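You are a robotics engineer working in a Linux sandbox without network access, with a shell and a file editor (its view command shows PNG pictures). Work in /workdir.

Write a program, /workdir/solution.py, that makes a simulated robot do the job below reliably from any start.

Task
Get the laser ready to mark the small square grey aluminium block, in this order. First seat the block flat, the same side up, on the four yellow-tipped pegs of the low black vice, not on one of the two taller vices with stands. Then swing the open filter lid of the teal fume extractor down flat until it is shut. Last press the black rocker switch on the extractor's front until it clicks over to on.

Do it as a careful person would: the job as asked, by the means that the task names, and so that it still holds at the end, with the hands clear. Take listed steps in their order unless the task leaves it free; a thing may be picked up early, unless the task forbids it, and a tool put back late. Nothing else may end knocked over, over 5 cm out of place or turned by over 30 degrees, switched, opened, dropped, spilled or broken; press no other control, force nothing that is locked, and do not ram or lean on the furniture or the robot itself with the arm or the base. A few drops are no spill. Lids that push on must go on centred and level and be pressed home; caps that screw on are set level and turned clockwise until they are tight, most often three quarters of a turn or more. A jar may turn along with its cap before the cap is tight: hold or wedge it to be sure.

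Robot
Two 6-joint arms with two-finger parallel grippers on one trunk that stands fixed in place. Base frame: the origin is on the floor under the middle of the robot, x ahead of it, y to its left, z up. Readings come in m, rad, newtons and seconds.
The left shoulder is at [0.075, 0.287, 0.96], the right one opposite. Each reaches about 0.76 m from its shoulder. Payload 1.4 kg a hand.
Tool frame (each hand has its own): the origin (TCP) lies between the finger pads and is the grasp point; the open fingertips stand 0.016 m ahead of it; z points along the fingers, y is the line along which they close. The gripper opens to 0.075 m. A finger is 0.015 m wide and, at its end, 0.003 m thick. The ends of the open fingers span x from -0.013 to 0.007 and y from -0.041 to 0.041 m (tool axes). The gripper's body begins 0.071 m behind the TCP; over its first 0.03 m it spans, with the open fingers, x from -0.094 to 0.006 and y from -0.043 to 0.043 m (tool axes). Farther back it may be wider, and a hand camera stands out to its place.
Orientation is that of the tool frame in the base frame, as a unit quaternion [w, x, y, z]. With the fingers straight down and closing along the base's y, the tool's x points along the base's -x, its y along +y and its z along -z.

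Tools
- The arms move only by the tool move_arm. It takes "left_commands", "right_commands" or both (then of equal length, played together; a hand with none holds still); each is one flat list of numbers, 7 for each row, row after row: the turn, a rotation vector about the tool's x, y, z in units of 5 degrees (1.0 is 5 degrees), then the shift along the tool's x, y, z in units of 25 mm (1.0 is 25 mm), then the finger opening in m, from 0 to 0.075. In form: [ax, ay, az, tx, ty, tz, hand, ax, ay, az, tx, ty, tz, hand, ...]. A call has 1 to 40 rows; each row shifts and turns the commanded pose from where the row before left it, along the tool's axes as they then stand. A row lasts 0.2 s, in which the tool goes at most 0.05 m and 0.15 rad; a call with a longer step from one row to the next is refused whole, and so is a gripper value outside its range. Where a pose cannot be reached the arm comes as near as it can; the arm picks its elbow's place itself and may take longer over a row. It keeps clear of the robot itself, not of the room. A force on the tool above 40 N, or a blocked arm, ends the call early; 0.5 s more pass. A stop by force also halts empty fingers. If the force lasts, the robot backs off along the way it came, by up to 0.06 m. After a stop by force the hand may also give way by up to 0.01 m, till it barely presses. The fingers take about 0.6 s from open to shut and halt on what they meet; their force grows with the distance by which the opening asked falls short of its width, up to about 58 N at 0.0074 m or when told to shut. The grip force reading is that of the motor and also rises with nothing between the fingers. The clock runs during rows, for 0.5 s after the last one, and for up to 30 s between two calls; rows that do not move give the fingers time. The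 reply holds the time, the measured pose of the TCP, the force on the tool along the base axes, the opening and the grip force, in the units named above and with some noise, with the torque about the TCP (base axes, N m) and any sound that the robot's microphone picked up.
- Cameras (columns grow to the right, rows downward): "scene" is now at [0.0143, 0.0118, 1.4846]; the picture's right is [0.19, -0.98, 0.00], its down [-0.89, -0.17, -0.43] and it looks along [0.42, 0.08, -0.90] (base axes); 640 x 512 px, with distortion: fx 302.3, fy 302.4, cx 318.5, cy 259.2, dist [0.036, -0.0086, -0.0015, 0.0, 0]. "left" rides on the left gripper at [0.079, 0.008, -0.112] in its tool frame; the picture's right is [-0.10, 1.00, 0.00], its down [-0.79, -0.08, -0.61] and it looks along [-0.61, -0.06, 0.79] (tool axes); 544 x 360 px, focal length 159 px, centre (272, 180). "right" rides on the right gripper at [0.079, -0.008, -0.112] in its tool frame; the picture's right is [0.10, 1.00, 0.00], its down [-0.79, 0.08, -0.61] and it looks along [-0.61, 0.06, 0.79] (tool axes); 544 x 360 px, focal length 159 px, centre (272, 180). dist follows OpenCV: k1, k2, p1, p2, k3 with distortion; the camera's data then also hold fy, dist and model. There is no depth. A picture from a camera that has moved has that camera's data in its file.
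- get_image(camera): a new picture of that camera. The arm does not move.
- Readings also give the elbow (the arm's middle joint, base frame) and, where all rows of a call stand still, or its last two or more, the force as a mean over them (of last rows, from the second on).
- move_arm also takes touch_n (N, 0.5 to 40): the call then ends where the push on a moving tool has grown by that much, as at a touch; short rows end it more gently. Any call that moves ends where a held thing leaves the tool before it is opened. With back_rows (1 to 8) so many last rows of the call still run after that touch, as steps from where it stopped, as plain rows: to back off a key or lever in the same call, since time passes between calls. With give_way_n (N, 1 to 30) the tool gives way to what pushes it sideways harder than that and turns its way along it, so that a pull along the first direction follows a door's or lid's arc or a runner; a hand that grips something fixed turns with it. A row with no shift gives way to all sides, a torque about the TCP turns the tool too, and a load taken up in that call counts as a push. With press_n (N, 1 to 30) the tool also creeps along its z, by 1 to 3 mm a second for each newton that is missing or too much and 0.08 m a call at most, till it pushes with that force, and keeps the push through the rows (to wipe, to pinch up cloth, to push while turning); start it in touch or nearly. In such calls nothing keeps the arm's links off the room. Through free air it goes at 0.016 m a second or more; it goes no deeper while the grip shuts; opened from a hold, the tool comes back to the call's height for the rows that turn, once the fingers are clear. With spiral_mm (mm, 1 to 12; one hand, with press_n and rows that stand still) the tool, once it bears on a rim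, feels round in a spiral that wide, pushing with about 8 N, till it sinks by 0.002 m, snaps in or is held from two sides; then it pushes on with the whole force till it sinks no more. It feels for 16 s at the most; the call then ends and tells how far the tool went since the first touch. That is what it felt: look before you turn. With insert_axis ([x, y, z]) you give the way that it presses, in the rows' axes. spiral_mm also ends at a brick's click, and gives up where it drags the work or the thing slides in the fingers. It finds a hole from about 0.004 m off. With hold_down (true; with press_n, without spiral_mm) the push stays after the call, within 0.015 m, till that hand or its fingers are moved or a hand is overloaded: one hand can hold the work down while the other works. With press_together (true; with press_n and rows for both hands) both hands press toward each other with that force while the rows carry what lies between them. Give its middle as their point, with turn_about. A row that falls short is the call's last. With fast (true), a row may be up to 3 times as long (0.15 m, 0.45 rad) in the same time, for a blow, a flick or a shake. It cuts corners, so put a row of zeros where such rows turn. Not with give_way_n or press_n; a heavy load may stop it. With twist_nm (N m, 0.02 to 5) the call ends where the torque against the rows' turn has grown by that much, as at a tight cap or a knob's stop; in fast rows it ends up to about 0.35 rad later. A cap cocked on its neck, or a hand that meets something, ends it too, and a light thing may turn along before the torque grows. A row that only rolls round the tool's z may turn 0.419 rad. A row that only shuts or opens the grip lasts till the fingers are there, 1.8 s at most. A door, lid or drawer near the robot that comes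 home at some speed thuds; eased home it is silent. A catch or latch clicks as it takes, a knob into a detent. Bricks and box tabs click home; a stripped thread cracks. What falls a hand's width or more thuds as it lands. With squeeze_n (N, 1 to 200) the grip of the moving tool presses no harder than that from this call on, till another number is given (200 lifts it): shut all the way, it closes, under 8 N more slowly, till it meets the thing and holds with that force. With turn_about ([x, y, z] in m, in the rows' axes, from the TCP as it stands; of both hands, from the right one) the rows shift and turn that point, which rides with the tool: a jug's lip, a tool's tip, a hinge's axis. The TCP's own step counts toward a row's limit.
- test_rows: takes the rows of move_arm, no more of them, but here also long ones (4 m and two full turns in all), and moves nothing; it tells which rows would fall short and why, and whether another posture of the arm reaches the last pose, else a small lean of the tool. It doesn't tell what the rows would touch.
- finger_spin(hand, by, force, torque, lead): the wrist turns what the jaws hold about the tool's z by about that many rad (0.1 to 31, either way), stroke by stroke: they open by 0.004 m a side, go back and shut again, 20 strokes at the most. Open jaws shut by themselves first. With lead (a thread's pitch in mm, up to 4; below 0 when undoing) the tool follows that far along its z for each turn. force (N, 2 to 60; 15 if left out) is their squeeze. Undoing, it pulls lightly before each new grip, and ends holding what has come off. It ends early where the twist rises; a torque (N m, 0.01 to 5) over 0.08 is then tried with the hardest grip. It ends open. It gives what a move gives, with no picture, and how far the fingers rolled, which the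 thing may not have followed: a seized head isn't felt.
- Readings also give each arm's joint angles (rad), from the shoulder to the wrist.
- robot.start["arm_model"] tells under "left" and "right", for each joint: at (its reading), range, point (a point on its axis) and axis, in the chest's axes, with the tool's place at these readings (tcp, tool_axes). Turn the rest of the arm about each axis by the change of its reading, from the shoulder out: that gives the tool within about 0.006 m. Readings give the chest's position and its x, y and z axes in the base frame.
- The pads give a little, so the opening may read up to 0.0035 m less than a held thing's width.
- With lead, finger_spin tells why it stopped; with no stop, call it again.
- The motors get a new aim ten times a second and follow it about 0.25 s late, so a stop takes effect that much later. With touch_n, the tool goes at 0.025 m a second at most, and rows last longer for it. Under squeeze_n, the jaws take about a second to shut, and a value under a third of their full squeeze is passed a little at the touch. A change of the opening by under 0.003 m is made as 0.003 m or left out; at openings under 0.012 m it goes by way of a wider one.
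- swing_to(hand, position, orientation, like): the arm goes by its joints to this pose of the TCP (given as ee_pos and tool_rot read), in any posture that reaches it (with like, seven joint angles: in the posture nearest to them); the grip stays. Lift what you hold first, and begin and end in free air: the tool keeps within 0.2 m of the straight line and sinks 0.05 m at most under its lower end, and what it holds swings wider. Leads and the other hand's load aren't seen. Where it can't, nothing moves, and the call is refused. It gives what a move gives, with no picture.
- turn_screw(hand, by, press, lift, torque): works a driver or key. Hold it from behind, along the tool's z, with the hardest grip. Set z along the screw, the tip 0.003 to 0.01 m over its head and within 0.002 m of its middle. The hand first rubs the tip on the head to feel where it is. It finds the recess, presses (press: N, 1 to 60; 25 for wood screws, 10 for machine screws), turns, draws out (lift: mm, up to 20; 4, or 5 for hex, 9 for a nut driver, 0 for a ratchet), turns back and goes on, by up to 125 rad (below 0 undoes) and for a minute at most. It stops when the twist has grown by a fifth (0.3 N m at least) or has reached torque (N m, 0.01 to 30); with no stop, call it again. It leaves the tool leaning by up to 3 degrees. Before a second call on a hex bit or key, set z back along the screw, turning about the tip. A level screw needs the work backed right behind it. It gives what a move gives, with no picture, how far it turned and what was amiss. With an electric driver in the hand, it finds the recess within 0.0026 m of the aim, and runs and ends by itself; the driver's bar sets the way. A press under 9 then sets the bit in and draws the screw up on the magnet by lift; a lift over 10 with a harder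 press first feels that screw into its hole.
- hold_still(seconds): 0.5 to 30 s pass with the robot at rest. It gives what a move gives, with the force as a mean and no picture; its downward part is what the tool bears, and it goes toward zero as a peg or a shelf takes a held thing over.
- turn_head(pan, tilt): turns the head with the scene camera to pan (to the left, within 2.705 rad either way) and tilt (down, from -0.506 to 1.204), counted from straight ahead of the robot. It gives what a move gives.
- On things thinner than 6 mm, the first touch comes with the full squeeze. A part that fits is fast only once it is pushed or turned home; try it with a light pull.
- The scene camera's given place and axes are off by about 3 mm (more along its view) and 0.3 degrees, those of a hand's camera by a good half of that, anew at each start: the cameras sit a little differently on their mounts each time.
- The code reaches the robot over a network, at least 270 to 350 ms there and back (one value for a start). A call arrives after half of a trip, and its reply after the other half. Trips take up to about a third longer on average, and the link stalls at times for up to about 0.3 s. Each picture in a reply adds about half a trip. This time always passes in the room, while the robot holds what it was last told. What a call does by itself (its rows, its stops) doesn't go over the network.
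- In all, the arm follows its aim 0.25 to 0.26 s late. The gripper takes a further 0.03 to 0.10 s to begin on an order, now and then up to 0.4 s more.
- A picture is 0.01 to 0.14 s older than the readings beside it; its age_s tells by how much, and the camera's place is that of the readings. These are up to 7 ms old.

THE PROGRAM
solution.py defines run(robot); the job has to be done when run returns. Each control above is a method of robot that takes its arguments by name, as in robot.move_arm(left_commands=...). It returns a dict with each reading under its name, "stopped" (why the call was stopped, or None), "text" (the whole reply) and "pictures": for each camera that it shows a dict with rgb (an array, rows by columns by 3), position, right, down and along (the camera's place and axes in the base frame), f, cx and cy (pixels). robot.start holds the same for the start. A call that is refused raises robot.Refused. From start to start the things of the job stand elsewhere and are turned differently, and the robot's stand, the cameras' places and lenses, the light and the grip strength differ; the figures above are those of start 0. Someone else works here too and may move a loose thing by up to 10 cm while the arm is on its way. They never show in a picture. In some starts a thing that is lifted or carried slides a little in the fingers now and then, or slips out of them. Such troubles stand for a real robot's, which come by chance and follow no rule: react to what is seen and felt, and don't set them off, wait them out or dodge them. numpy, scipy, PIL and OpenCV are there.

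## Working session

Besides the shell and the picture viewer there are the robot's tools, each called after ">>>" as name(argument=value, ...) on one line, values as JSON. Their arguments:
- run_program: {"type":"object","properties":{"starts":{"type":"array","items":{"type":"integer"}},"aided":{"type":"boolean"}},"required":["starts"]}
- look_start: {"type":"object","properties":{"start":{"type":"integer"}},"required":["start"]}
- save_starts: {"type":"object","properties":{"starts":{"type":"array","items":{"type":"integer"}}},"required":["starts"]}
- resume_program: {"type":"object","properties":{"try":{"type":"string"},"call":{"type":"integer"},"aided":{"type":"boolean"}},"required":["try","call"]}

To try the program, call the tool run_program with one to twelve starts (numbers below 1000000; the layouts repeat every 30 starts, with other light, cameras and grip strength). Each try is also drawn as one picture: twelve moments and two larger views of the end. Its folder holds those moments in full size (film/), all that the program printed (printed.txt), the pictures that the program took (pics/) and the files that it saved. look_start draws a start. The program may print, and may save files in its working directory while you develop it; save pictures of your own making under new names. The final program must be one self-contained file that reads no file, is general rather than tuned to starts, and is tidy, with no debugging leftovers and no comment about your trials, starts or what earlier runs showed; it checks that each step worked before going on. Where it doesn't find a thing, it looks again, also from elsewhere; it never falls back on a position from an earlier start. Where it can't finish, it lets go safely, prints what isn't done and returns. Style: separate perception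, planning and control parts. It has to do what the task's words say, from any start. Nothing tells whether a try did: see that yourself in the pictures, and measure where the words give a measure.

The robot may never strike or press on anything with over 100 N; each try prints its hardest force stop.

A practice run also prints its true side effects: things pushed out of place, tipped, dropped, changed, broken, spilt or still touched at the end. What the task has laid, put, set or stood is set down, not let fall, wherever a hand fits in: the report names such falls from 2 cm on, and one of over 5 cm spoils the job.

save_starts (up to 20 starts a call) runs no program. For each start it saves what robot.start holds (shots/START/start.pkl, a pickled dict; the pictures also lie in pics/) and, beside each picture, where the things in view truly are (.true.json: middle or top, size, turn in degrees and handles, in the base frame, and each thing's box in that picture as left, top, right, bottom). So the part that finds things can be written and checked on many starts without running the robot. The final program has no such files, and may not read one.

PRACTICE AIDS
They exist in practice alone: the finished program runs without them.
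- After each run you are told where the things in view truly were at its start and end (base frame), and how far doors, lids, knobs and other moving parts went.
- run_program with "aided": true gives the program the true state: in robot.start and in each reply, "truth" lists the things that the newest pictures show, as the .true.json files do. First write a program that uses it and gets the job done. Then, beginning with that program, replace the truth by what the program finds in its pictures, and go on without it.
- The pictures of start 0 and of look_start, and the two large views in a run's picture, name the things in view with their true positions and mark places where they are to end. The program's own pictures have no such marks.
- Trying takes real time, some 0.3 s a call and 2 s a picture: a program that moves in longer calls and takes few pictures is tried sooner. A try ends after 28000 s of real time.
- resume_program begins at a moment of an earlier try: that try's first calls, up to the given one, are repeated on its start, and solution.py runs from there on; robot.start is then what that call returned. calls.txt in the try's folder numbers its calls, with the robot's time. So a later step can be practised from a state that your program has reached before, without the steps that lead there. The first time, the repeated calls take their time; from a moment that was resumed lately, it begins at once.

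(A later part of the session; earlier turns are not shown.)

```bash
cd /workdir && cat src/24_scene.py
```

```text
# =============================================================================
# Perception: finding the things and keeping track of them
# =============================================================================

# height: of a kind's origin over what it stands on. step, yaws: how it is searched for.
Kind = namedtuple('Kind', 'name edges solids height step yaws least_length least_quality')
STATION = Kind('laser station', STATION_EDGES, FURNITURE, 0, 0.035, np.radians(spread(75, 5)), 90, 0.6)
BLOCK = Kind('aluminium block', BLOCK_EDGES, [Box('block', np.eye(4), BLOCK_HALF)],
             BLOCK_HALF[2], 0.006, np.radians(np.arange(0, 90, 18)), 15, 0.5)
VICE = Kind('low vice', VICE_EDGES, VICE_SOLIDS, VICE_HEIGHT, 0.008,
            np.radians(np.arange(-90, 90, 22.5)), 20, 0.6)
EXTRACTOR = Kind('fume extractor', EXTRACTOR_EDGES, EXTRACTOR_SOLIDS, 0, 0.015,
                 np.radians(spread(60, 10)), 20, 0.65)
WORK_AREA = ((-0.16, 0.16), (-0.6, 0.6))
LANDMARK_SUPPORT = 0.4
TRACKED_SUPPORT = 0.53
REACHES = (5, 4, 3, 2, 2)


class Scene:
    """What is known of the room: a placement for each kind of thing found so far."""

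    def __init__(self):
        self.things = {}
        self.lid_angle = LID_WIDE_OPEN

    def knows(self, kind):
        return kind.name in self.things

    def placement(self, kind):
        return self.things[kind.name][1]

    def frame(self, kind):
        return self.placement(kind).frame

    def note(self, kind, placement):
        self.things[kind.name] = (kind, placement)

    def forget(self, kind):
        self.things.pop(kind.name, None)

    def solids(self, without=()):
        boxes = [box.placed(placement.frame)
                 for kind, placement in self.things.values() for box in kind.solids]
        if self.knows(EXTRACTOR):
            boxes.append(LID_SOLID.placed(lid_frame(self.frame(EXTRACTOR), self.lid_angle)))
        return [box for box in boxes if box.name not in without]

    def spots(self, kind):
        """Rows of x, y, z and yaw: everywhere that a thing of this kind might stand."""
        if kind is STATION:
            ahead, aside, yaw = grid(np.arange(0.3, 0.85, kind.step), spread(0.55, kind.step),
                                     kind.yaws).T
            return np.c_[ahead * np.cos(yaw) - aside * np.sin(yaw),
                         ahead * np.sin(yaw) + aside * np.cos(yaw), 0 * yaw + DESK_HEIGHT, yaw]
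        station = self.frame(STATION)
        floor = grid(*(np.arange(*limits, kind.step) for limits in WORK_AREA))
        own = [box.name for box in kind.solids]
        points = np.vstack([place(station, np.c_[floor, np.full(len(floor), height)])
                            for height in (0, PLATE_TOP, TILE_TOP)])
        boxes = self.solids(without=own)
        feet = points[:, None] + grid((-0.012, 0.012), (-0.012, 0.012), (-0.002,))
        points = points[(distances(boxes, feet).min(-1).max(-1) < 0)
                        & (distances(boxes, points + (0, 0, 0.012)).min(-1) > 0.008)]
        yaws = np.tile(kind.yaws + yaw_of(station), len(points))
        return np.c_[np.repeat(points + (0, 0, kind.height), len(kind.yaws), 0), yaws]


def surface_likeness(view, kind, frames):
    return view.metal_likeness(BLOCK_TOP, frames) if kind is BLOCK else np.ones(len(frames))


def still_there(view, kind, frame, match):
    """Does the picture bear out the last thing of a match, which was expected there?
    The answer is a score that is above 1 for yes."""
    return match.supports[-1] * min(1, match.lengths[-1] / (0.4 * kind.least_length)) / TRACKED_SUPPORT


def recognised(view, kind, frame, match):
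    """The same for a thing that might have been anywhere, which takes more to be sure of."""
    quality = match.supports[-1]
    if kind is BLOCK:
        sides = (BLOCK_SIDES @ match.hits[-1] + 0.4) / (BLOCK_SIDES @ match.weights[-1] + 0.5)
        quality = np.sqrt(quality * sides.min() * surface_likeness(view, kind, frame[None])[0])
    return quality * min(1, match.lengths[-1] / kind.least_length) / kind.least_quality


def search(view, eye, kind, spots):
    """The likeliest poses of a thing among the given spots, best first."""
    edges = thinned(kind.edges, max(1, len(kind.edges.points) // (300 if kind is STATION else 50)))
    to_camera = inverse(eye)
    frames = to_camera @ upright(*spots.T)
    size = np.ptp(kind.edges.points, axis=0)[:2].mean()
    width = np.clip(0.6 * kind.step * view.focal[0] / np.median(frames[:, 2, 3].clip(0.1)), 2, 9)
    widths = np.round(np.geomspace(width, 1.5, 5), 1)
    wanted = 0.1 * len(edges.points)

    def score(rows, width):
        frames = to_camera @ upright(*rows.T)
        return view.agreement(edges, frames, width, wanted) + surface_likeness(view, kind, frames)

    scatter = np.diag([1, 1, 0, min(2 / size, 1.2 * np.diff(kind.yaws)[0] / kind.step)]) * kind.step / 2
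    summits, _ = climb(score, spots, scatter, widths, keep=60)
    distinct = []
    for summit in summits:
        if all(np.linalg.norm(summit[:3] - other[:3]) > kind.step or abs(summit[3] - other[3]) > 0.7
               for other in distinct):
            distinct.append(summit)
    return upright(*vec(*distinct[:5]).T)


class Survey:
    """The reading of one picture: first where its camera is, then where things are."""

    def __init__(self, scene, view, camera, carried=()):
        self.scene, self.view, self.camera, self.carried = scene, view, camera, list(carried)
        self.errors, self.covariance = np.zeros(len(camera.covariance)), camera.covariance
        self.landmarks = [self._target(kind, placement) for kind, placement in scene.things.values()
                          if kind in (STATION, EXTRACTOR)]
        self.oriented = bool(self.landmarks) and self._orient()

    @property
    def eye(self):
        return self.camera.posed(self.errors)

    def _target(self, kind, placement):
        others = self.scene.solids(without=[box.name for box in kind.solids] + ['lid'])
        own = [box.placed(placement.frame) for box in kind.solids]
        return placement, in_sight(kind.edges, placement.frame, origin(self.eye), own, others + self.carried)

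    def _orient(self):
        edges = thinned(joined(*(moved_edges(placement.frame, edges)
                                 for placement, edges in self.landmarks)), 3)
        root = np.linalg.cholesky(self.camera.covariance)

        def score(errors, width):
            return self.view.agreement(edges, inverse(self.camera.posed(errors)), width, 20)

        summits, _ = climb(score, 1.2 * DRAWS[:, :len(root)] @ root.T, 0.4 * root, (8, 5, 3, 2), 8)
        guesses = [summits[0]] + [np.zeros(6)] * len(self.landmarks)
        match = match_outlines(self.view, self.camera, self.landmarks, guesses, REACHES)
        if np.dot(match.supports, match.lengths) < LANDMARK_SUPPORT * (sum(match.lengths) + 20):
            self.landmarks = []
            return False
        self.errors, self.covariance = match.errors[0], match.covariances[0]
        return True

    def _fit(self, kind, placement, judge):
        """How well the picture bears a roughly placed thing out, and the match."""
        targets = [target for target in self.landmarks if target[0] is not placement]
        targets.append(self._target(kind, placement))
        guesses = [self.errors] + [np.zeros(6)] * len(targets)
        match = match_outlines(self.view, self.camera, targets, guesses, REACHES)
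        seen = inverse(self.camera.posed(match.errors[0])) @ placement.posed(match.errors[-1])
        return judge(self.view, kind, seen, match), match

    def confirm(self, kind, placements, judge):
        """Note the best of these rough placements of a thing, if it is good enough."""
        (score, match), placement = max(((self._fit(kind, placement, judge), placement)
                                         for placement in placements), key=lambda fit: fit[0][0])
        if score < 1:
            return False
        placement.accept(match.errors[-1], match.covariances[-1])
        self.errors, self.covariance = match.errors[0], match.covariances[0]
        self.scene.note(kind, placement)
        return True

    def track(self, kind):
        """Look for a thing where it was last seen."""
        placement = self.scene.placement(kind)
        placement.loosen(doubt(0.001, 0.0001, 0.05, 1))
        return self.confirm(kind, [placement], still_there)

    def find(self, kind):
        """Look for a thing everywhere."""
        frames = search(self.view, self.eye, kind, self.scene.spots(kind))
        placements = [Placement(frame, doubt(kind.step, 0.0003, 0.05, 4)) for frame in frames]
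        found = self.confirm(kind, placements, recognised)
        if found:
            self.scene.placement(kind).loosen(doubt(0.003, 0, 0, 2))
        return found

    def lid_angle(self):
        """How far the extractor's lid stands open, to about five degrees; None if it doesn't show."""
        angles = np.radians(np.arange(0, 91))
        frames = inverse(self.eye) @ lid_frame(self.scene.frame(EXTRACTOR), angles)
        scores = np.mean([self.view.agreement(LID_EDGES, frames, width, 5) for width in (1.5, 3)], 0)
        return angles[scores.argmax()] if scores.max() > 0.3 else None

    def held_block(self, load):
        """The block's pose in the tool's axes, as it may have slid since it was last known
        there. It stays as given if the picture doesn't show it."""
        camera = Placement(self.camera.mount, doubt(1e-5, 1e-5, 0.001, 0.001))
        block = Placement(load, (0.003, 0.0015, 0.003, *np.radians([1.5, 5, 1.5])))
        root = np.sqrt(block.covariance)

        def seen(errors):
            return inverse(camera.frame) @ block.posed(errors)

        def score(errors, width):
            return (self.view.agreement(BLOCK_EDGES, seen(errors), width, 5)
                    - 0.01 * np.sum((errors / root.diagonal()) ** 2, 1))

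        summits, _ = climb(score, 1.8 * DRAWS[:, :6] @ root, 0.4 * root, (4, 3, 2, 1.5))
        match = match_outlines(self.view, camera, [(block, BLOCK_EDGES)],
                               [np.zeros(6), summits[0]], (4, 3, 2, 2))
        shows = still_there(self.view, BLOCK, seen(match.errors[-1]), match) > 1
        return block.posed(match.errors[-1]) if shows else load

    def close(self):
        """Keep what the picture has taught about its camera."""
        self.camera.accept(self.errors, self.covariance)
```

```bash
cd /workdir && cat src/10_shapes.py src/12_looks.py src/15_kin.py
```

```text
# =============================================================================
# Shapes of the robot and of the things (sizes only; places come from pictures)
# =============================================================================

class Box(namedtuple('Box', 'name frame half')):
    @classmethod
    def span(cls, name, xs, ys, zs, frame=np.eye(4)):
        limits = vec(xs, ys, zs)
        return cls(name, frame @ pose(limits.mean(1)), (limits[:, 1] - limits[:, 0]) / 2)

    def placed(self, frame):
        return Box(self.name, frame @ self.frame, self.half)


# ---- The arm, with the upper arm upright and the forearm and fingers pointing ahead.
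JOINT_AXES = vec((0, 0, 1), (0, 1, 0), (0, 1, 0), (0, 1, 0), (0, 0, -1), (1, 0, 0))
JOINT_POINTS = vec((0, 0, 0), (0.02, 0, 0), (0.02, 0, 0.264), (0.265, 0, 0.324),
                   (0.339, 0, 0.324), (0.339, 0, 0.324))
JOINT_STIFFNESS = vec(80, 80, 80, 14, 10, 10)
JOINT_ZERO = vec(0, 0, np.pi / 2, 0, np.pi / 2, 0)
TOOL_AT_ZERO = pose((0.5053, 0, 0.28)) @ turned('y', 90)
LINK_BALLS = {
    1: [(0.02, 0, z, 0.042) for z in (0.05, 0.11, 0.17, 0.22)],
    2: [(0.02, 0, 0.265, 0.048), (0.05, 0, 0.315, 0.048), (0.265, -0.012, 0.324, 0.037),
        (0.265, 0.012, 0.324, 0.037)] + [(x, 0, 0.324, 0.036) for x in (0.1, 0.14, 0.18, 0.22)],
    3: [(0.3, 0, 0.365, 0.03), (0.339, 0, 0.372, 0.033), (0.339, 0, 0.397, 0.035)],
    4: [(x, 0, 0.324, 0.033) for x in (0.33, 0.365, 0.4)],
}
CAMERA_BALLS = [(0.02, 0, -0.125, 0.012), (0.05, 0, -0.124, 0.012)] + [
    (x, y, z, 0.009) for y in (-0.014, 0.014)
    for x, z in ((0.0795, -0.124), (0.0965, -0.124), (0.088, -0.1325), (0.088, -0.1155))]
PALM_BALLS = [(x, y, -0.079, 0.013) for x in (-0.085, -0.065, -0.044, -0.023, -0.003)
              for y in (-0.034, 0.034)] + [(-0.085, 0, -0.079, 0.013), (-0.003, 0, -0.079, 0.013)]
FINGER_BALLS = [(x, 0.015, -0.062, 0.012) for x in (-0.08, -0.055, -0.028, -0.002)] + [
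    (-0.038, 0.009, -0.038, 0.01), (-0.001, 0.01, -0.038, 0.01), (-0.024, 0.006, -0.02, 0.007),
    (0.001, 0.007, -0.02, 0.007), (-0.014, 0.003, -0.004, 0.005), (0.003, 0.003, -0.004, 0.005),
    (-0.005, 0.001, 0.0125, 0.0035), (0.0035, 0.001, 0.0125, 0.0035)]
PART_NAMES = ('upper arm', 'forearm', 'wrist', 'motor', 'camera', 'palm', 'finger', 'thumb')
PAD_POINTS = vec(*[(0.003 - 0.1 * (z - 0.016), 0, z) for z in np.arange(0.016, -0.025, -0.005)],
                 (-0.005, 0, 0.016), (-0.012, 0, 0.004))
FINGERTIP = vec(-0.001, 0, 0.016)
STIFFEST = vec(0.235, 0, 0.972)  # a push this way goes through the wrist, which is soft
FULL_OPENING = 0.075
TRUNK = [Box.span('board', (-0.2, 0.156), (-0.412, 0.412), (0.865, 0.893)),
         Box.span('trunk', (-0.2, 0.08), (-0.1, 0.1), (0, 0.87)),
         Box.span('mast', (-0.09, 0.01), (-0.04, 0.04), (0.89, 1.42)),
         Box.span('head', (-0.12, 0.08), (-0.08, 0.08), (1.42, 1.6))]

# ---- The laser station. Its frame lies on the desk under the middle of the white tile,
# with x toward the wall and y to the left.
DESK_HEIGHT = 0.75
TILE_TOP = 0.034
PLATE_TOP = 0.025
TRAY_FRAME = pose((-0.041, 0, 0.167)) @ turned('y', -44)
FURNITURE = [
    Box.span('desk', (-0.17, 0.5), (-0.9, 1.5), (-0.05, 0)),
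    Box.span('wall', (0.47, 0.6), (-1.2, 1.5), (-0.8, 1.5)),
    Box.span('side wall', (-1.0, 0.6), (-1.1, -0.9), (-0.8, 1.5)),
    Box.span('plate', (-0.157, 0.45), (-0.204, 0.151), (0, PLATE_TOP)),
    Box.span('tile', (-0.154, 0.154), (-0.1055, 0.1055), (0, TILE_TOP)),
    Box.span('fence', (-0.06, 0.12), (0.1, 0.125), (0, TILE_TOP + 0.002)),
    Box.span('fence', (-0.13, 0.12), (-0.2, -0.13), (0, TILE_TOP + 0.002)),
    Box.span('stop screw', (-0.111, -0.097), (0.109, 0.123), (0, 0.038)),
    Box.span('laser head', (-0.073, 0.45), (-0.076, 0.03), (0.372, 0.485)),
    Box.span('lens', (-0.069, 0.029), (-0.05, -0.004), (0.335, 0.38)),
    Box.span('lens', (-0.06, 0.02), (-0.067, 0.013), (0.335, 0.38)),
    Box.span('lens', (-0.043, 0.003), (-0.076, 0.022), (0.335, 0.38)),
    Box.span('column', (0.2, 0.45), (-0.19, -0.07), (0, 1.0)),
    Box.span('tray', (-0.002, 0.25), (0.153, 0.56), (-0.005, 0.006), TRAY_FRAME),
    Box.span('tray stop', (0, 0.008), (0.181, 0.198), (0, 0.024), TRAY_FRAME),
    Box.span('tray stop', (0, 0.008), (0.51, 0.535), (0, 0.024), TRAY_FRAME),
    Box.span('tray clamp', (0.054, 0.09), (0.123, 0.154), (-0.006, 0.028), TRAY_FRAME),
    Box.span('locker', (-0.014, 0.11), (0.267, 0.44), (0, 0.162)),
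    Box.span('locker door', (-0.04, 0), (0.285, 0.44), (0, 0.14)),
    Box.span('locker foot', (-0.037, 0.11), (0.258, 0.44), (0, 0.019)),
    Box.span('locker roof', (-0.046, 0.11), (0.258, 0.44), (0.136, 0.145)),
    Box.span('cables', (0.115, 0.45), (0.15, 0.44), (0, 0.07)),
    Box.span('locker handle', (-0.072, -0.04), (0.31, 0.345), (0.04, 0.15)),
    Box.span('plastic block', (-0.17, -0.052), (0.279, 0.345), (0, 0.014)),
    Box.span('mouse', (-0.09, 0.012), (-0.352, -0.288), (0, 0.034)),
    Box.span('control box', (0, 0.45), (-0.69, -0.45), (0, 0.42)),
    Box.span('tall vices', (0.03, 0.45), (-0.69, -0.45), (0.4, 0.65)),
    Box.span('key strap', (-0.036, 0.05), (-0.53, -0.412), (0.3, 0.445)),
    Box.span('buttons', (-0.036, 0.0), (-0.66, -0.48), (0.33, 0.4)),
]
UNSEEN = Box.span('what may stand on the desk', (-0.17, 0.5), (-0.9, 1.5), (0, 0.2))

# ---- The block. Its frame lies at its middle.
BLOCK_HALF = vec(0.02, 0.02, 0.01)

# ---- The low vice. Its frame lies between the four peg tips, with its screw along y.
PEG_OFFSET = 0.016
PEG_RADIUS = 0.0067
PEG_HEIGHT = 0.014
VICE_HEIGHT = 0.054
VICE_SOLIDS = [Box.span('vice', (-0.025, 0.025), (-0.04, 0.04), (-VICE_HEIGHT, -PEG_HEIGHT)),
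               Box.span('screw', (-0.018, 0.018), (-0.056, 0.056), (-VICE_HEIGHT, -PEG_HEIGHT)),
               Box.span('pegs', (-0.023, 0.023), (-0.023, 0.023), (-PEG_HEIGHT, 0))]

# ---- The extractor. Its frame lies on the desk under the rocker, in the plane of its
# front, with x into the body.
EXTRACTOR_TOP = 0.085
HINGE = vec(0, -0.0807, 0.072)
HOOD_FRAME = pose((-0.06, 0.068, 0.128)) @ turned('z', -12) @ turned('y', 8)
EXTRACTOR_SOLIDS = [
    Box.span('extractor', (0, 0.194), (-0.081, 0.081), (0, EXTRACTOR_TOP)),
    Box.span('hood', (-0.004, 0.022), (-0.046, 0.046), (-0.07, 0.07), HOOD_FRAME),
    Box.span('hood', (0.02, 0.05), (-0.03, 0.03), (-0.03, 0.055), HOOD_FRAME),
    Box.span('hose', (0, 0.19), (-0.022, 0.022), (0.13, 0.19),
             pose((-0.01, 0.055, 0)) @ turned('z', -21)),
    Box.span('hose', (0.135, 0.185), (-0.038, 0.012), (0.08, 0.16)),
]
ROCKER_FRAME = pose((-0.0105, 0, 0.0615)) @ turned('y', -12)  # on its raised half, while it is off

# ---- The lid. Its frame is the extractor's while it is shut.
LID_WIDE_OPEN = np.radians(84)
LID_GRIP = vec(0.012, -0.027, 0.0845)
LID_SOLID = Box.span('lid', (-0.004, 0.107), (-0.081, -0.011), (0.061, 0.0845))


def lid_frame(extractor, angle):
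    angle = np.asarray(angle, float)
    return extractor @ pose(HINGE, np.stack([angle, 0 * angle, 0 * angle], -1)) @ pose(-HINGE)

# ---- Outlines. Each solid stands out from its surroundings by a tint: weights of red,
# green and blue, scaled so that a clear step across its outline gives about 1. Bare metal
# also shows by any step in brightness, weighted by its sheen, even between its own faces.
Edges = namedtuple('Edges', 'points runs normals tints sheens')
LIGHT = vec(1, 1, 1) * 2.5
RED = vec(1, -0.5, -0.5) * 14
YELLOW = vec(0.5, 0.5, -1) * 6
BLUE = vec(-0.5, -0.5, 1) * 8
TEAL = vec(-1, 1.2, 0) * 7


def joined(*parts):
    return Edges(*(np.concatenate(columns) for columns in zip(*parts)))


def chosen(edges, keep):
    return Edges(*(column[keep] for column in edges))


def thinned(edges, stride):
    return chosen(edges._replace(runs=edges.runs * stride), slice(None, None, stride))


def straight_edge(start, end, normals, tint, spacing):
    """Points along the edge between two faces, whose outward normals are given."""
    start, end, normals = vec(*start), vec(*end), vec(*normals)
    count = max(1, round(np.linalg.norm(end - start) / spacing))
    points = start + (np.arange(count)[:, None] + 0.5) / count * (end - start)
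    run = (end - start) / count * np.sign((end - start) @ np.cross(*normals))
    return Edges(*(np.float32(column) for column in (
        points, [run] * count, [normals] * count, [tint] * count, [0] * count)))


def sheet_edge(start, end, outward, tint, spacing):
    """Points along the edge of a flat face, which counts from every side."""
    face = np.cross(np.subtract(end, start), outward)
    face = face / np.linalg.norm(face)
    return straight_edge(start, end, (face, 1e-3 * vec(*outward) - face), tint, spacing)


def prism_edges(corners, zs, tint, spacing):
    """Edges of an upright prism whose corners are listed anticlockwise."""
    corners = vec(*corners)
    following = np.roll(corners, -1, 0)
    sides = np.cross(np.c_[following - corners, np.zeros(len(corners))], (0, 0, 1))
    sides /= np.linalg.norm(sides, axis=1, keepdims=True)
    parts = []
    for start, end, side, previous in zip(corners, following, sides, np.roll(sides, 1, 0)):
        parts.append(straight_edge((*start, zs[0]), (*start, zs[1]), (side, previous), tint, spacing))
        parts += [straight_edge((*start, z), (*end, z), (side, (0, 0, up)), tint, spacing)
                  for z, up in zip(zs, (-1, 1))]
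    return joined(*parts)


def box_edges(xs, ys, zs, tint, spacing, where=lambda x, y, z: x == x):
    corners = [(xs[0], ys[0]), (xs[1], ys[0]), (xs[1], ys[1]), (xs[0], ys[1])]
    edges = prism_edges(corners, zs, tint, spacing)
    return chosen(edges, where(*edges.points.T))


def peg_edges(x, y):
    corners = [(x + PEG_RADIUS * np.cos(angle), y + PEG_RADIUS * np.sin(angle))
               for angle in np.radians(np.arange(0, 360, 30))]
    return prism_edges(corners, (-0.0129, -0.0007), YELLOW, 0.0035)


def moved_edges(frame, edges):
    axes = np.float32(frame[:3, :3].T)
    return edges._replace(points=np.float32(place(frame, edges.points)), runs=edges.runs @ axes,
                          normals=edges.normals @ axes)


STATION_EDGES = joined(
    box_edges((-0.154, 0.154), (-0.1055, 0.1055), (PLATE_TOP, TILE_TOP), LIGHT, 0.008,
              lambda x, y, z: y > -0.105),
    sheet_edge((-0.154, -0.1055, TILE_TOP), (0.154, -0.1055, TILE_TOP), (0, -1, 0), LIGHT, 0.008),
    box_edges((-0.156, 0.3), (-0.204, 0.151), (0.014, 0.024), -RED, 0.008,
              lambda x, y, z: (x < 0.05) & (y > -0.2)),
    sheet_edge((-0.15, -0.2035, 0.0245), (0.1, -0.2035, 0.0245), (0, -1, 0), LIGHT - RED / 2, 0.008),
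    sheet_edge((-0.17, -0.7, 0), (-0.17, 0.7, 0), (-1, 0, 0), RED, 0.015),
    box_edges((-0.002, 0.002), (-0.6705, -0.45), (0.0125, 0.42), -RED, 0.012,
              lambda x, y, z: (y < -0.46) & (z < 0.41)),
    box_edges((0.0125, 0.436), (-0.4506, -0.4496), (0.029, 0.412), BLUE, 0.015),
    box_edges((-0.07, 0.06), (-0.0734, 0.0285), (0.3725, 0.481), LIGHT, 0.01,
              lambda x, y, z: x < 0.03),
    box_edges((-0.035, 0.11), (0.2626, 0.44), (0, 0.12), -RED, 0.01,
              lambda x, y, z: (x < -0.03) & (z < 0.1) & ((y > 0.27) | (z < 0.001))),
    moved_edges(TRAY_FRAME, sheet_edge((-0.004, 0.2, -0.002), (-0.004, 0.53, -0.002), (-1, 0, 0),
                                       -LIGHT, 0.012)))
BLOCK_EDGES = box_edges(*np.outer(BLOCK_HALF, (-1, 1)), -RED, 0.003)
BLOCK_EDGES.sheens[:] = 6
BLOCK_SIDES = vec((1, 0, 0), (0, 1, 0), (-1, 0, 0), (0, -1, 0)) @ BLOCK_EDGES.points.T > 0.0199
BLOCK_TOP = grid(spread(0.013, 0.013), spread(0.013, 0.013), BLOCK_HALF[2:])
VICE_EDGES = joined(
    *(peg_edges(x, y) for x, y in product((-PEG_OFFSET, PEG_OFFSET), repeat=2)),
    box_edges((-0.0225, 0.0225), (-0.0377, 0.0362), (-0.053, -0.03), -LIGHT, 0.004,
              lambda x, y, z: z < -0.035))
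EXTRACTOR_EDGES = joined(
    box_edges((0.0005, 0.192), (-0.0813, 0.0786), (0.006, 0.0841), TEAL, 0.005,
              lambda x, y, z: (y > -0.012) | (z < 0.058) | (x > 0.12)),
    box_edges((-0.0018, 0), (-0.0124, 0.03), (0.0357, 0.0805), -TEAL, 0.003))
LID_EDGES = joined(
    box_edges((-0.001, 0.107), (-0.081, -0.0125), (0.0615, 0.0845), TEAL, 0.004,
              lambda x, y, z: (y < -0.013) & (z > 0.062) & ((x < 0) | (z > 0.084))),
    sheet_edge((-0.001, -0.081, 0.0615), (-0.001, -0.0125, 0.0615), (0, 0, -1), TEAL, 0.004),
    sheet_edge((-0.001, -0.0125, 0.0615), (-0.001, -0.0125, 0.0845), (0, 1, 0), TEAL, 0.004),
    box_edges((-0.001, 0.107), (-0.081, -0.0125), (0.081, 0.0845), TEAL, 0.004,
              lambda x, y, z: (y > -0.013) & (x > 0)))
class Kinematics:
    """Joint angles, link frames and bulk of one arm; all methods take stacks.

    The nine errors are by how much the arm truly differs from what its motors read:
    an offset for each joint, then a shift of the whole.
    """

    def __init__(self, hand, start):
        model = start['arm_model'][hand]
        self.limits = np.delete(vec(*model['range']), 2, 0)
        self.mount = pose(vec(*start['chest position']) + vec(*model['point'][0]) * (1, 1, 0))
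        mirror = -1 if hand == 'left' else 1
        self.signs = vec(mirror, 1, 1, 1, mirror, mirror)
        self.errors = np.zeros(9)

    def links(self, joints, more_errors=0):
        errors = self.errors + more_errors
        angles = (joints + errors[..., :6] - JOINT_ZERO) * self.signs
        frames, frame = [], pose(errors[..., 6:]) @ self.mount
        for index, (axis, point) in enumerate(zip(JOINT_AXES, JOINT_POINTS)):
            frame = frame @ pose(point, angles[..., index, None] * axis) @ pose(-point)
            frames.append(frame)
        return frames

    def tool(self, joints, more_errors=0):
        return self.links(joints, more_errors)[-1] @ TOOL_AT_ZERO

    def levers(self, joints, point):
        """How a point (base frame) that rides on the tool moves with each joint: 6 x 3."""
        frames = self.links(joints)
        return vec(*(sign * np.cross(frame[:3, :3] @ axis, point - place(frame, pivot))
                     for frame, axis, pivot, sign in zip(frames, JOINT_AXES, JOINT_POINTS, self.signs)))

    def lead(self, joints, force):
        """How far each joint's aim must lie beyond it for the fingertips to exert a force."""
        return self.levers(joints, place(self.tool(joints), FINGERTIP)) @ force / JOINT_STIFFNESS

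    def solve(self, tools):
        """Elbow-up joint angles for tool poses; NaN where a pose is out of reach."""
        hand = inverse(pose(self.errors[6:]) @ self.mount) @ tools @ inverse(TOOL_AT_ZERO)
        wrist = place(hand, JOINT_POINTS[4])
        swing = np.arctan2(wrist[..., 1], wrist[..., 0])
        axes = (upright(0, 0, 0, -swing) @ hand)[..., :3, :3]
        bend = -np.arcsin(np.clip(axes[..., 1, 0], -1, 1))
        pitch = np.arctan2(-axes[..., 2, 0], axes[..., 0, 0])
        roll = np.arctan2(-axes[..., 1, 2], axes[..., 1, 1])
        upper, fore, neck = np.diff(JOINT_POINTS[1:5], axis=0)
        ahead = np.hypot(wrist[..., 0], wrist[..., 1]) - JOINT_POINTS[1, 0] - neck[0] * np.cos(pitch)
        up = wrist[..., 2] + neck[0] * np.sin(pitch)
        first, second = np.linalg.norm(upper), np.linalg.norm(fore)
        cosine = (ahead ** 2 + up ** 2 - first ** 2 - second ** 2) / (2 * first * second)
        fold = np.arccos(np.where(np.abs(cosine) < 0.97, cosine, np.nan))
        shoulder = (np.arctan2(ahead, up)
                    - np.arctan2(second * np.sin(fold), first + second * np.cos(fold)))
        elbow = fold - np.arctan2(fore[0], fore[2])
        angles = np.stack([swing, shoulder, elbow, pitch - shoulder - elbow, bend, roll], -1)
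        return angles * self.signs + JOINT_ZERO - self.errors[:6]

    def slack(self, joints):
        """How far the nearest joint is from its stop; -1 where there is no solution."""
        room = np.minimum(joints - self.limits[:, 0], self.limits[:, 1] - joints).min(-1)
        return np.nan_to_num(room, nan=-1.0)

    def parts(self, joints, opening):
        """Centres and radii of the balls that cover each rigid part of the arm."""
        frames = self.links(np.nan_to_num(joints))
        tool = frames[-1] @ TOOL_AT_ZERO
        finger, half = vec(*FINGER_BALLS), np.multiply.outer(opening, (0, 0.5, 0))
        parts = [(frames[link], vec(*balls)) for link, balls in LINK_BALLS.items()]
        parts += [(tool, vec(*CAMERA_BALLS)), (tool, vec(*PALM_BALLS)),
                  (tool @ pose(half), finger), (tool @ pose(-half), finger * (1, -1, 1, 1))]
        return {name: (place(frame, balls[:, :3]), balls[:, 3])
                for name, (frame, balls) in zip(PART_NAMES, parts)}


def distances(boxes, points):
    """Signed distance from each point to each box; the boxes make the last axis."""
    frames = np.float32(inverse(vec(*(box.frame for box in boxes))))
    halves = np.float32([box.half for box in boxes])
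    flat = np.float32(points).reshape(-1, 3)
    result = np.empty((len(flat), len(boxes)), np.float32)
    for first in range(0, len(flat), 600):
        chunk = slice(first, first + 600)
        x, y, z = (np.abs(flat[chunk] @ frames[:, axis, :3].T + frames[:, axis, 3]) - halves[:, axis]
                   for axis in range(3))
        outside = np.sqrt(np.maximum(x, 0) ** 2 + np.maximum(y, 0) ** 2 + np.maximum(z, 0) ** 2)
        result[chunk] = outside + np.minimum(np.maximum(np.maximum(x, y), z), 0)
    return result.reshape(np.shape(points)[:-1] + (len(boxes),))
```

```bash
cd /workdir && cat src/20_view.py src/22_fit.py src/60_lid.py src/70_switch.py
```

```text
# =============================================================================
# Perception: pictures, and how well a thing's outline fits them
# =============================================================================

EDGE_NOISE = 1.2  # pixels; generous, since the errors along an edge go together


def contrast(edges, steps):
    """How clearly each step in colour, inside less outside, marks its edge point."""
    tinted = np.einsum('knc,nc->kn', steps, edges.tints)
    if not edges.sheens.any():
        return tinted
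    return np.maximum(tinted, edges.sheens * np.abs(steps.mean(-1)))


class View:
    """One picture, with the robot's own parts blanked out."""

    def __init__(self, picture):
        self.rgb = np.asarray(picture['rgb'], np.float32)
        self.rgb = self.rgb / (np.percentile(self.rgb[::4, ::4].mean(-1), 90) + 10)
        axes = np.column_stack([picture['right'], picture['down'], picture['along']])
        self.frame = pose(picture['position'], Rotation.from_matrix(axes).as_rotvec())
        self.focal = (picture['f'], picture.get('fy', picture['f']))
        self.centre = (picture['cx'] - 0.5, picture['cy'] - 0.5)
        self.distortion = tuple(picture.get('dist', (0, 0, 0, 0, 0)))
        self.clear = np.zeros(self.rgb.shape[:2], np.uint8)
        self.clear[3:-3, 3:-3] = 1
        self._blurred = {}

    def pixels(self, points):
        """Where points, given in the camera's axes, show; far outside if they don't."""
        depth = np.maximum(points[..., 2], 1e-3)
        x, y = points[..., 0] / depth, points[..., 1] / depth
        if any(self.distortion):
            k1, k2, p1, p2, k3 = self.distortion
            square = np.minimum(x * x + y * y, 3)
            gain = 1 + square * (k1 + square * (k2 + square * k3)) + 2 * (p1 * y + p2 * x)
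            x, y = x * gain + p2 * square, y * gain + p1 * square
        return np.stack([x * self.focal[0] + self.centre[0], y * self.focal[1] + self.centre[1]], -1)

    def blank(self, points):
        """Leave out the hull of these points, given in the camera's axes."""
        ahead = points[points[:, 2] > 0.01]
        if len(ahead) > 2:
            corners = np.clip(self.pixels(ahead), -5000, 5000).astype(np.int32)
            cv2.fillConvexPoly(self.clear, cv2.convexHull(corners), 0)

    def shows(self, pixels):
        return cv2.remap(self.clear, np.float32(pixels), None, cv2.INTER_NEAREST) > 0

    def colours(self, pixels, blur):
        if blur not in self._blurred:
            self._blurred[blur] = cv2.GaussianBlur(self.rgb, (0, 0), blur)
        return cv2.remap(self._blurred[blur], np.float32(pixels), None, cv2.INTER_LINEAR,
                         borderMode=cv2.BORDER_REPLICATE)

    def trace(self, edges, frames):
        """For a stack of a thing's poses in the camera's axes: where its edge points show,
        which way is outward there, and how much picture each of them stands for."""
        frames = np.float32(frames)
        points = place(frames, edges.points)
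        pixels = self.pixels(points)
        run = self.pixels(place(frames, edges.points + edges.runs)) - pixels
        length = np.hypot(run[..., 0], run[..., 1]) + 1e-9
        eyes = origin(inverse(frames))
        first, second = (eyes @ normals.T > np.sum(normals * edges.points, -1)
                         for normals in edges.normals.swapaxes(0, 1))
        outward = np.stack([-run[..., 1], run[..., 0]], -1) / np.where(first, length, -length)[..., None]
        seen = np.where(edges.sheens > 0, first | second, first != second)
        seen &= (points[..., 2] > 0.02) & self.shows(pixels)
        return pixels, outward, seen * np.minimum(length / 4, 1)

    def agreement(self, edges, frames, width, wanted=1):
        """Between -1 and 1 for each pose: does the picture step where the outline runs?"""
        results = []
        for chunk in np.array_split(frames, 1 + len(frames) * len(edges.points) // 40000):
            pixels, outward, weight = self.trace(edges, chunk)
            step = (self.colours(pixels - width * outward, width * 0.6)
                    - self.colours(pixels + width * outward, width * 0.6))
            results.append(np.sum(weight * np.tanh(contrast(edges, step)), 1) / (weight.sum(1) + wanted))
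        return np.concatenate(results)

    def find_steps(self, edges, frame, reach):
        """Per edge point: the nearest clear step across the outline, within reach pixels."""
        pixels, outward, weight = (values[0] for values in self.trace(edges, frame[None]))
        offsets = spread(reach + 2, 0.5)
        profile = self.colours(pixels + offsets[:, None, None] * outward, 0.7)
        steps, offsets = contrast(edges, profile[:-6] - profile[6:]).T, offsets[3:-3]
        peaks = (steps[:, 1:-1] >= steps[:, :-2]) & (steps[:, 1:-1] > steps[:, 2:])
        merit = peaks * np.tanh(steps[:, 1:-1] / 2) * (1 - 0.5 * (offsets[1:-1] / reach) ** 2)
        best = merit.argmax(1) + 1
        before, top, after = (steps[np.arange(len(best)), best + k] for k in (-1, 0, 1))
        offset = offsets[best] + 0.25 * (after - before) / np.maximum(2 * top - before - after, 1e-6)
        found = pixels + np.clip(offset, -reach, reach)[:, None] * outward
        strength = (merit.max(1) > 0) * np.clip(np.tanh(top) * 1.5 - 0.3, 0, 1)
        return found, outward, weight * self.shows(found[None])[0], strength

    def metal_likeness(self, points, frames):
        """Between 0 and 1 for each pose: do these points show one even, cool grey?"""
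        results = []
        for chunk in np.array_split(frames, 1 + len(frames) // 5000):
            pixels = self.pixels(place(chunk, points))
            colours, seen = self.colours(pixels, 0.7), self.shows(pixels)
            light = colours.mean(-1) + 0.01
            redness = colours @ vec(1, -0.5, -0.5) / light
            count = np.maximum(seen.sum(1), 1)
            uneven = light / (np.sum(light * seen, 1, keepdims=True) / count[:, None] + 0.01) - 1
            misfit = (((np.abs(redness + 0.17) - 0.17).clip(0) / 0.1) ** 2
                      + ((np.abs(light - 0.73) - 0.33).clip(0) / 0.12) ** 2 + (uneven / 0.25) ** 2)
            results.append(np.sum(seen * np.exp(-misfit), 1) / count)
        return np.concatenate(results)


class Placement:
    """Where something rigid is believed to be. Its six errors are a shift along the base
    axes and a turn about its own origin."""

    def __init__(self, frame, sigmas):
        self.frame = frame
        self.covariance = np.diag(np.square(sigmas))

    def posed(self, errors):
        unturned = pose(-origin(self.frame)) @ self.frame
        return pose(origin(self.frame) + errors[..., :3], errors[..., 3:]) @ unturned

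    def accept(self, errors, covariance):
        self.frame, self.covariance = self.posed(errors), covariance

    def loosen(self, sigmas):
        self.covariance = self.covariance + np.diag(np.square(sigmas))


class HandCamera:
    """Where a hand's camera is believed to be. What the pictures teach goes into the
    errors of the arm's kinematics."""

    def __init__(self, kinematics, joints):
        self.kinematics, self.joints, self.mount = kinematics, joints, np.eye(4)
        levers = kinematics.levers(joints, origin(kinematics.tool(joints)))
        turns = np.radians([0.7, 0.7, 0.7, 2.8, 1.3, 2.2])[:, None] * np.hstack([np.eye(6), -levers])
        self.covariance = turns.T @ turns + np.diag([0] * 6 + [0.007 ** 2] * 3)

    def move_to(self, joints, mount):
        travel = min(np.abs(joints - self.joints).max(), 1)
        drift = np.r_[np.radians([0.1, 0.1, 0.1, 0.3, 0.3, 0.3]), [0.001] * 3] * (0.5 + 1.5 * travel)
        self.covariance = self.covariance + np.diag(drift ** 2)
        self.joints, self.mount = joints, mount

    def posed(self, errors):
        return self.kinematics.tool(self.joints, errors) @ self.mount

    @property
    def frame(self):
        return self.posed(np.zeros(9))

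    def accept(self, errors, covariance):
        self.kinematics.errors = self.kinematics.errors + errors
        self.covariance = covariance


def doubt(sideways, height, tilt_degrees, yaw_degrees):
    tilt, yaw = np.radians([tilt_degrees, yaw_degrees])
    return vec(sideways, sideways, height, tilt, tilt, yaw)


def in_sight(edges, frame, eye, own_boxes, other_boxes):
    """The edges of a thing; the points that a box hides from the eye count for nothing."""
    points = place(frame, edges.points)
    keep = np.ones(len(points), bool)
    boxes = own_boxes + other_boxes
    borders = (distances(boxes, points).T < 0.006) & (np.arange(len(boxes)) < len(own_boxes))[:, None]
    for box, border in zip(boxes, borders):
        start, ends = place(inverse(box.frame), eye), place(inverse(box.frame), points)
        rays = ends - start + 1e-9
        first, second = (-box.half - start) / rays, (box.half - start) / rays
        enters, leaves = np.minimum(first, second).max(1), np.maximum(first, second).min(1)
        inside = (np.minimum(leaves, 1) - enters) * np.linalg.norm(rays, axis=1)
        keep &= (enters < 0) | (inside < np.where(border, 0.05, 0.004))
    return edges._replace(runs=edges.runs * keep[:, None])


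class Match(namedtuple('Match', 'errors covariances hits weights')):
    """For each thing's edge points: how much picture they stand for, and how much of that
    confirms them."""

    @property
    def lengths(self):
        return [weight.sum() for weight in self.weights]

    @property
    def supports(self):
        return [hit.sum() / (weight.sum() + 1) for hit, weight in zip(self.hits, self.weights)]


def match_outlines(view, camera, targets, guesses, reaches):
    """Fit the camera's pose and those of the things together, within what is known of each.

    targets are pairs of a placement and its edges; guesses are the errors to start from,
    the camera's first.
    """
    unknowns = [camera] + [placement for placement, _ in targets]
    cuts = np.cumsum([len(guess) for guess in guesses])[:-1]
    errors = np.concatenate(guesses)
    prior = np.linalg.inv(block_diag(*(unknown.covariance for unknown in unknowns)))
    nudges = np.vstack([np.zeros(len(errors)), 1e-5 * np.eye(len(errors))])
    for reach in reaches:
        camera_errors, *thing_errors = np.split(errors + nudges, cuts, 1)
        to_camera = inverse(camera.posed(camera_errors))
        found = []
        for (placement, edges), own in zip(targets, thing_errors):
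            frames = to_camera @ placement.posed(own)
            steps, outward, weight, strength = view.find_steps(edges, frames[0], reach)
            pixels = view.pixels(place(frames, edges.points))
            found.append((np.sum((pixels - steps) * outward, -1), weight, strength))
        misses, weights, strengths = (np.concatenate(column, -1) for column in zip(*found))
        slopes = (misses[1:] - misses[0]) / 1e-5
        change = np.zeros(len(errors))
        for _ in range(4):
            share = weights * strengths / (1 + ((misses[0] + change @ slopes) / (reach / 3)) ** 2)
            information = (slopes * share) @ slopes.T / EDGE_NOISE ** 2 + prior
            pull = (slopes * share) @ misses[0] / EDGE_NOISE ** 2 + prior @ errors
            change = -np.linalg.solve(information, pull)
        errors = errors + change
    covariance = np.linalg.inv(information)
    return Match(np.split(errors, cuts),
                 [covariance[np.ix_(part, part)] for part in np.split(np.arange(len(errors)), cuts)],
                 [weight * strength * (np.abs(miss[0]) < 1.2) for miss, weight, strength in found],
                 [weight for _, weight, _ in found])


# =============================================================================
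# Step 2: the lid
# =============================================================================

MOST_FORCE = 32
STANDOFF = 0.06
NEARLY_SHUT = np.radians(10)


def lid_point(extractor, angle, standoff):
    return place(lid_frame(extractor, angle), LID_GRIP + (0, 0, standoff))


def angle_under(extractor, tip):
    """The angle that the lid has if the fingertips lie on it."""
    ends = vec(place(inverse(extractor), tip), LID_GRIP + (0, 0, 0.003)) - HINGE
    return np.subtract(*np.arctan2(ends[:, 2], ends[:, 1]))


def plan_stroke(crew, arm):
    """The angle to push the lid to next, and how. It is swung from the side, where there is
    little room, and then pressed home from above."""
    start, extractor = crew.scene.lid_angle, crew.scene.frame(EXTRACTOR)
    space = crew.space(arm, 'lid').opened(0)

    def stroke(end):
        legs = [(space.beside(LID_SOLID.placed(lid_frame(extractor, angle))), lid_point(extractor, angle, 0.01))
                for angle in np.linspace(start, end, 3)]
        push = best_push(legs, vec(0, 0, -1), 0 if end else 80)
        return push._replace(cost=push.cost + 10 * end), end

    ends = (NEARLY_SHUT, start / 2) if start > 2.5 * NEARLY_SHUT else (0,)
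    return min(map(stroke, ends), key=lambda plan: plan[0].cost)


def see_lid(crew, arm):
    """Bring the lid's angle up to date: from where the hand is, else from further off."""
    here = None if arm.resting else crew.look(arm, EXTRACTOR)
    for survey in chain(filter(None, [here]), crew.sightings(arm, EXTRACTOR, LID_GRIP)):
        angle = survey.lid_angle()
        if angle is not None:
            crew.scene.lid_angle = angle
            return
    raise Trouble('could not see the filter lid')


def reach_to(crew, arm, axes, point_of):
    """Bring the shut fingertips, by sight, to a point that goes with the extractor's frame.
    False if they haven't got there."""
    def tool(back):
        return aimed(axes, point_of(crew.scene.frame(EXTRACTOR)), FINGERTIP + (0, 0, back))

    if arm.opening:
        arm.grip(0)
    planned = crew.scene.frame(EXTRACTOR)
    if not (crew.travel(arm, tool(STANDOFF), 0.012) and crew.look(arm, EXTRACTOR)
            and lies_at(crew.scene.frame(EXTRACTOR), planned, 0.01, 5)):
        return False
    arm.creep_to(tool(STANDOFF / 2), 0.005)
    crew.look(arm)
    return arm.creep_to(tool(0), 0.005) < 0.004


def draw_back(arm):
    arm.slide_to(arm.tool @ pose((0, 0, -STANDOFF)))


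def swing_lid(crew, arm, axes, end):
    """Push the lid round its hinge, no harder than it takes, to an angle or until its catch clicks."""
    scene, clicks, force = crew.scene, crew.link.clicks, 0
    extractor = scene.frame(EXTRACTOR)
    angle = angle_under(extractor, arm.tip)
    while force <= MOST_FORCE and crew.link.clicks == clicks and not (end and angle < end + 0.1):
        before, goal = angle, max(angle - 0.25, end)
        arm.push(aimed(axes, lid_point(extractor, goal, 0.003), FINGERTIP),
                 lid_frame(extractor, goal)[:3, [2]], [-force])
        angle = angle_under(extractor, arm.tip)
        if np.linalg.norm(arm.tip - lid_point(extractor, angle, 0.003)) > 0.012:
            break
        if angle > before - 0.06:
            force += 2 + force / 6
    scene.lid_angle = np.clip(angle, 0, scene.lid_angle)


def shut_lid(crew):
    scene, clicks = crew.scene, crew.link.clicks
    crew.rest(*crew.arms)
    arm = min(crew.arms, key=lambda arm: plan_stroke(crew, arm)[0].cost)
    for _ in range(7):
        see_lid(crew, arm)
        if crew.link.clicks > clicks and scene.lid_angle < NEARLY_SHUT:
            scene.lid_angle = 0
            return
        push, end = plan_stroke(crew, arm)
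        if reach_to(crew, arm, push.axes, lambda frame: lid_point(frame, scene.lid_angle, 0.01)):
            swing_lid(crew, arm, push.axes, end)
        draw_back(arm)
    raise Trouble('the filter lid did not click shut')


# =============================================================================
# Step 3: the switch
# =============================================================================

# How far above the usual spot to press, and what share of the force to send upward.
ROCKER_PRESSES = ((0, 0.6), (-0.002, 1.0), (0.002, 0.8), (0, 1.0))


def rocker_spot(extractor, rise=0, standoff=0):
    return extractor @ ROCKER_FRAME @ pose((-standoff, 0, rise))


def plan_press(crew, arm):
    extractor = crew.scene.frame(EXTRACTOR)
    return best_push([(crew.space(arm).opened(0), origin(rocker_spot(extractor, 0, 0.003)))],
                     extractor[:3, 0], 40)


def press_rocker(crew, arm, axes, spot, lift):
    """Lay the fingertips on a spot of the rocker, then press ever harder, inward and upward.
    This ends at its click, or when they slip off or the extractor gives way."""
    tool, clicks = aimed(axes, origin(spot), FINGERTIP), crew.link.clicks
    for count in range(6):
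        arm.push(tool, spot[:3, [0]], [1.5])
        if count and abs(place(inverse(spot), arm.tip)[2]) < 0.0015:
            break
    for force in range(3, 16):
        depth, aside, rise = place(inverse(spot), arm.tip)
        if crew.link.clicks > clicks or depth > 0.012 or abs(aside) > 0.007 or rise > 0.01:
            break
        arm.push(tool, spot[:3, [0, 2]], [force, lift * (force - 2)])


def switch_on(crew):
    scene, clicks = crew.scene, crew.link.clicks
    arm = min(crew.arms, key=lambda arm: plan_press(crew, arm).cost + 3 * arm.resting)
    crew.rest(crew.other(arm))
    for rise, lift in ROCKER_PRESSES:
        axes = plan_press(crew, arm).axes
        if reach_to(crew, arm, axes, lambda frame: origin(rocker_spot(frame, rise, 0.004))):
            press_rocker(crew, arm, axes, rocker_spot(scene.frame(EXTRACTOR), rise), lift)
        draw_back(arm)
        if (crew.link.clicks - clicks) % 2:
            return
        any(crew.sightings(arm, EXTRACTOR, LID_GRIP))
    raise Trouble('the rocker did not click over')
```

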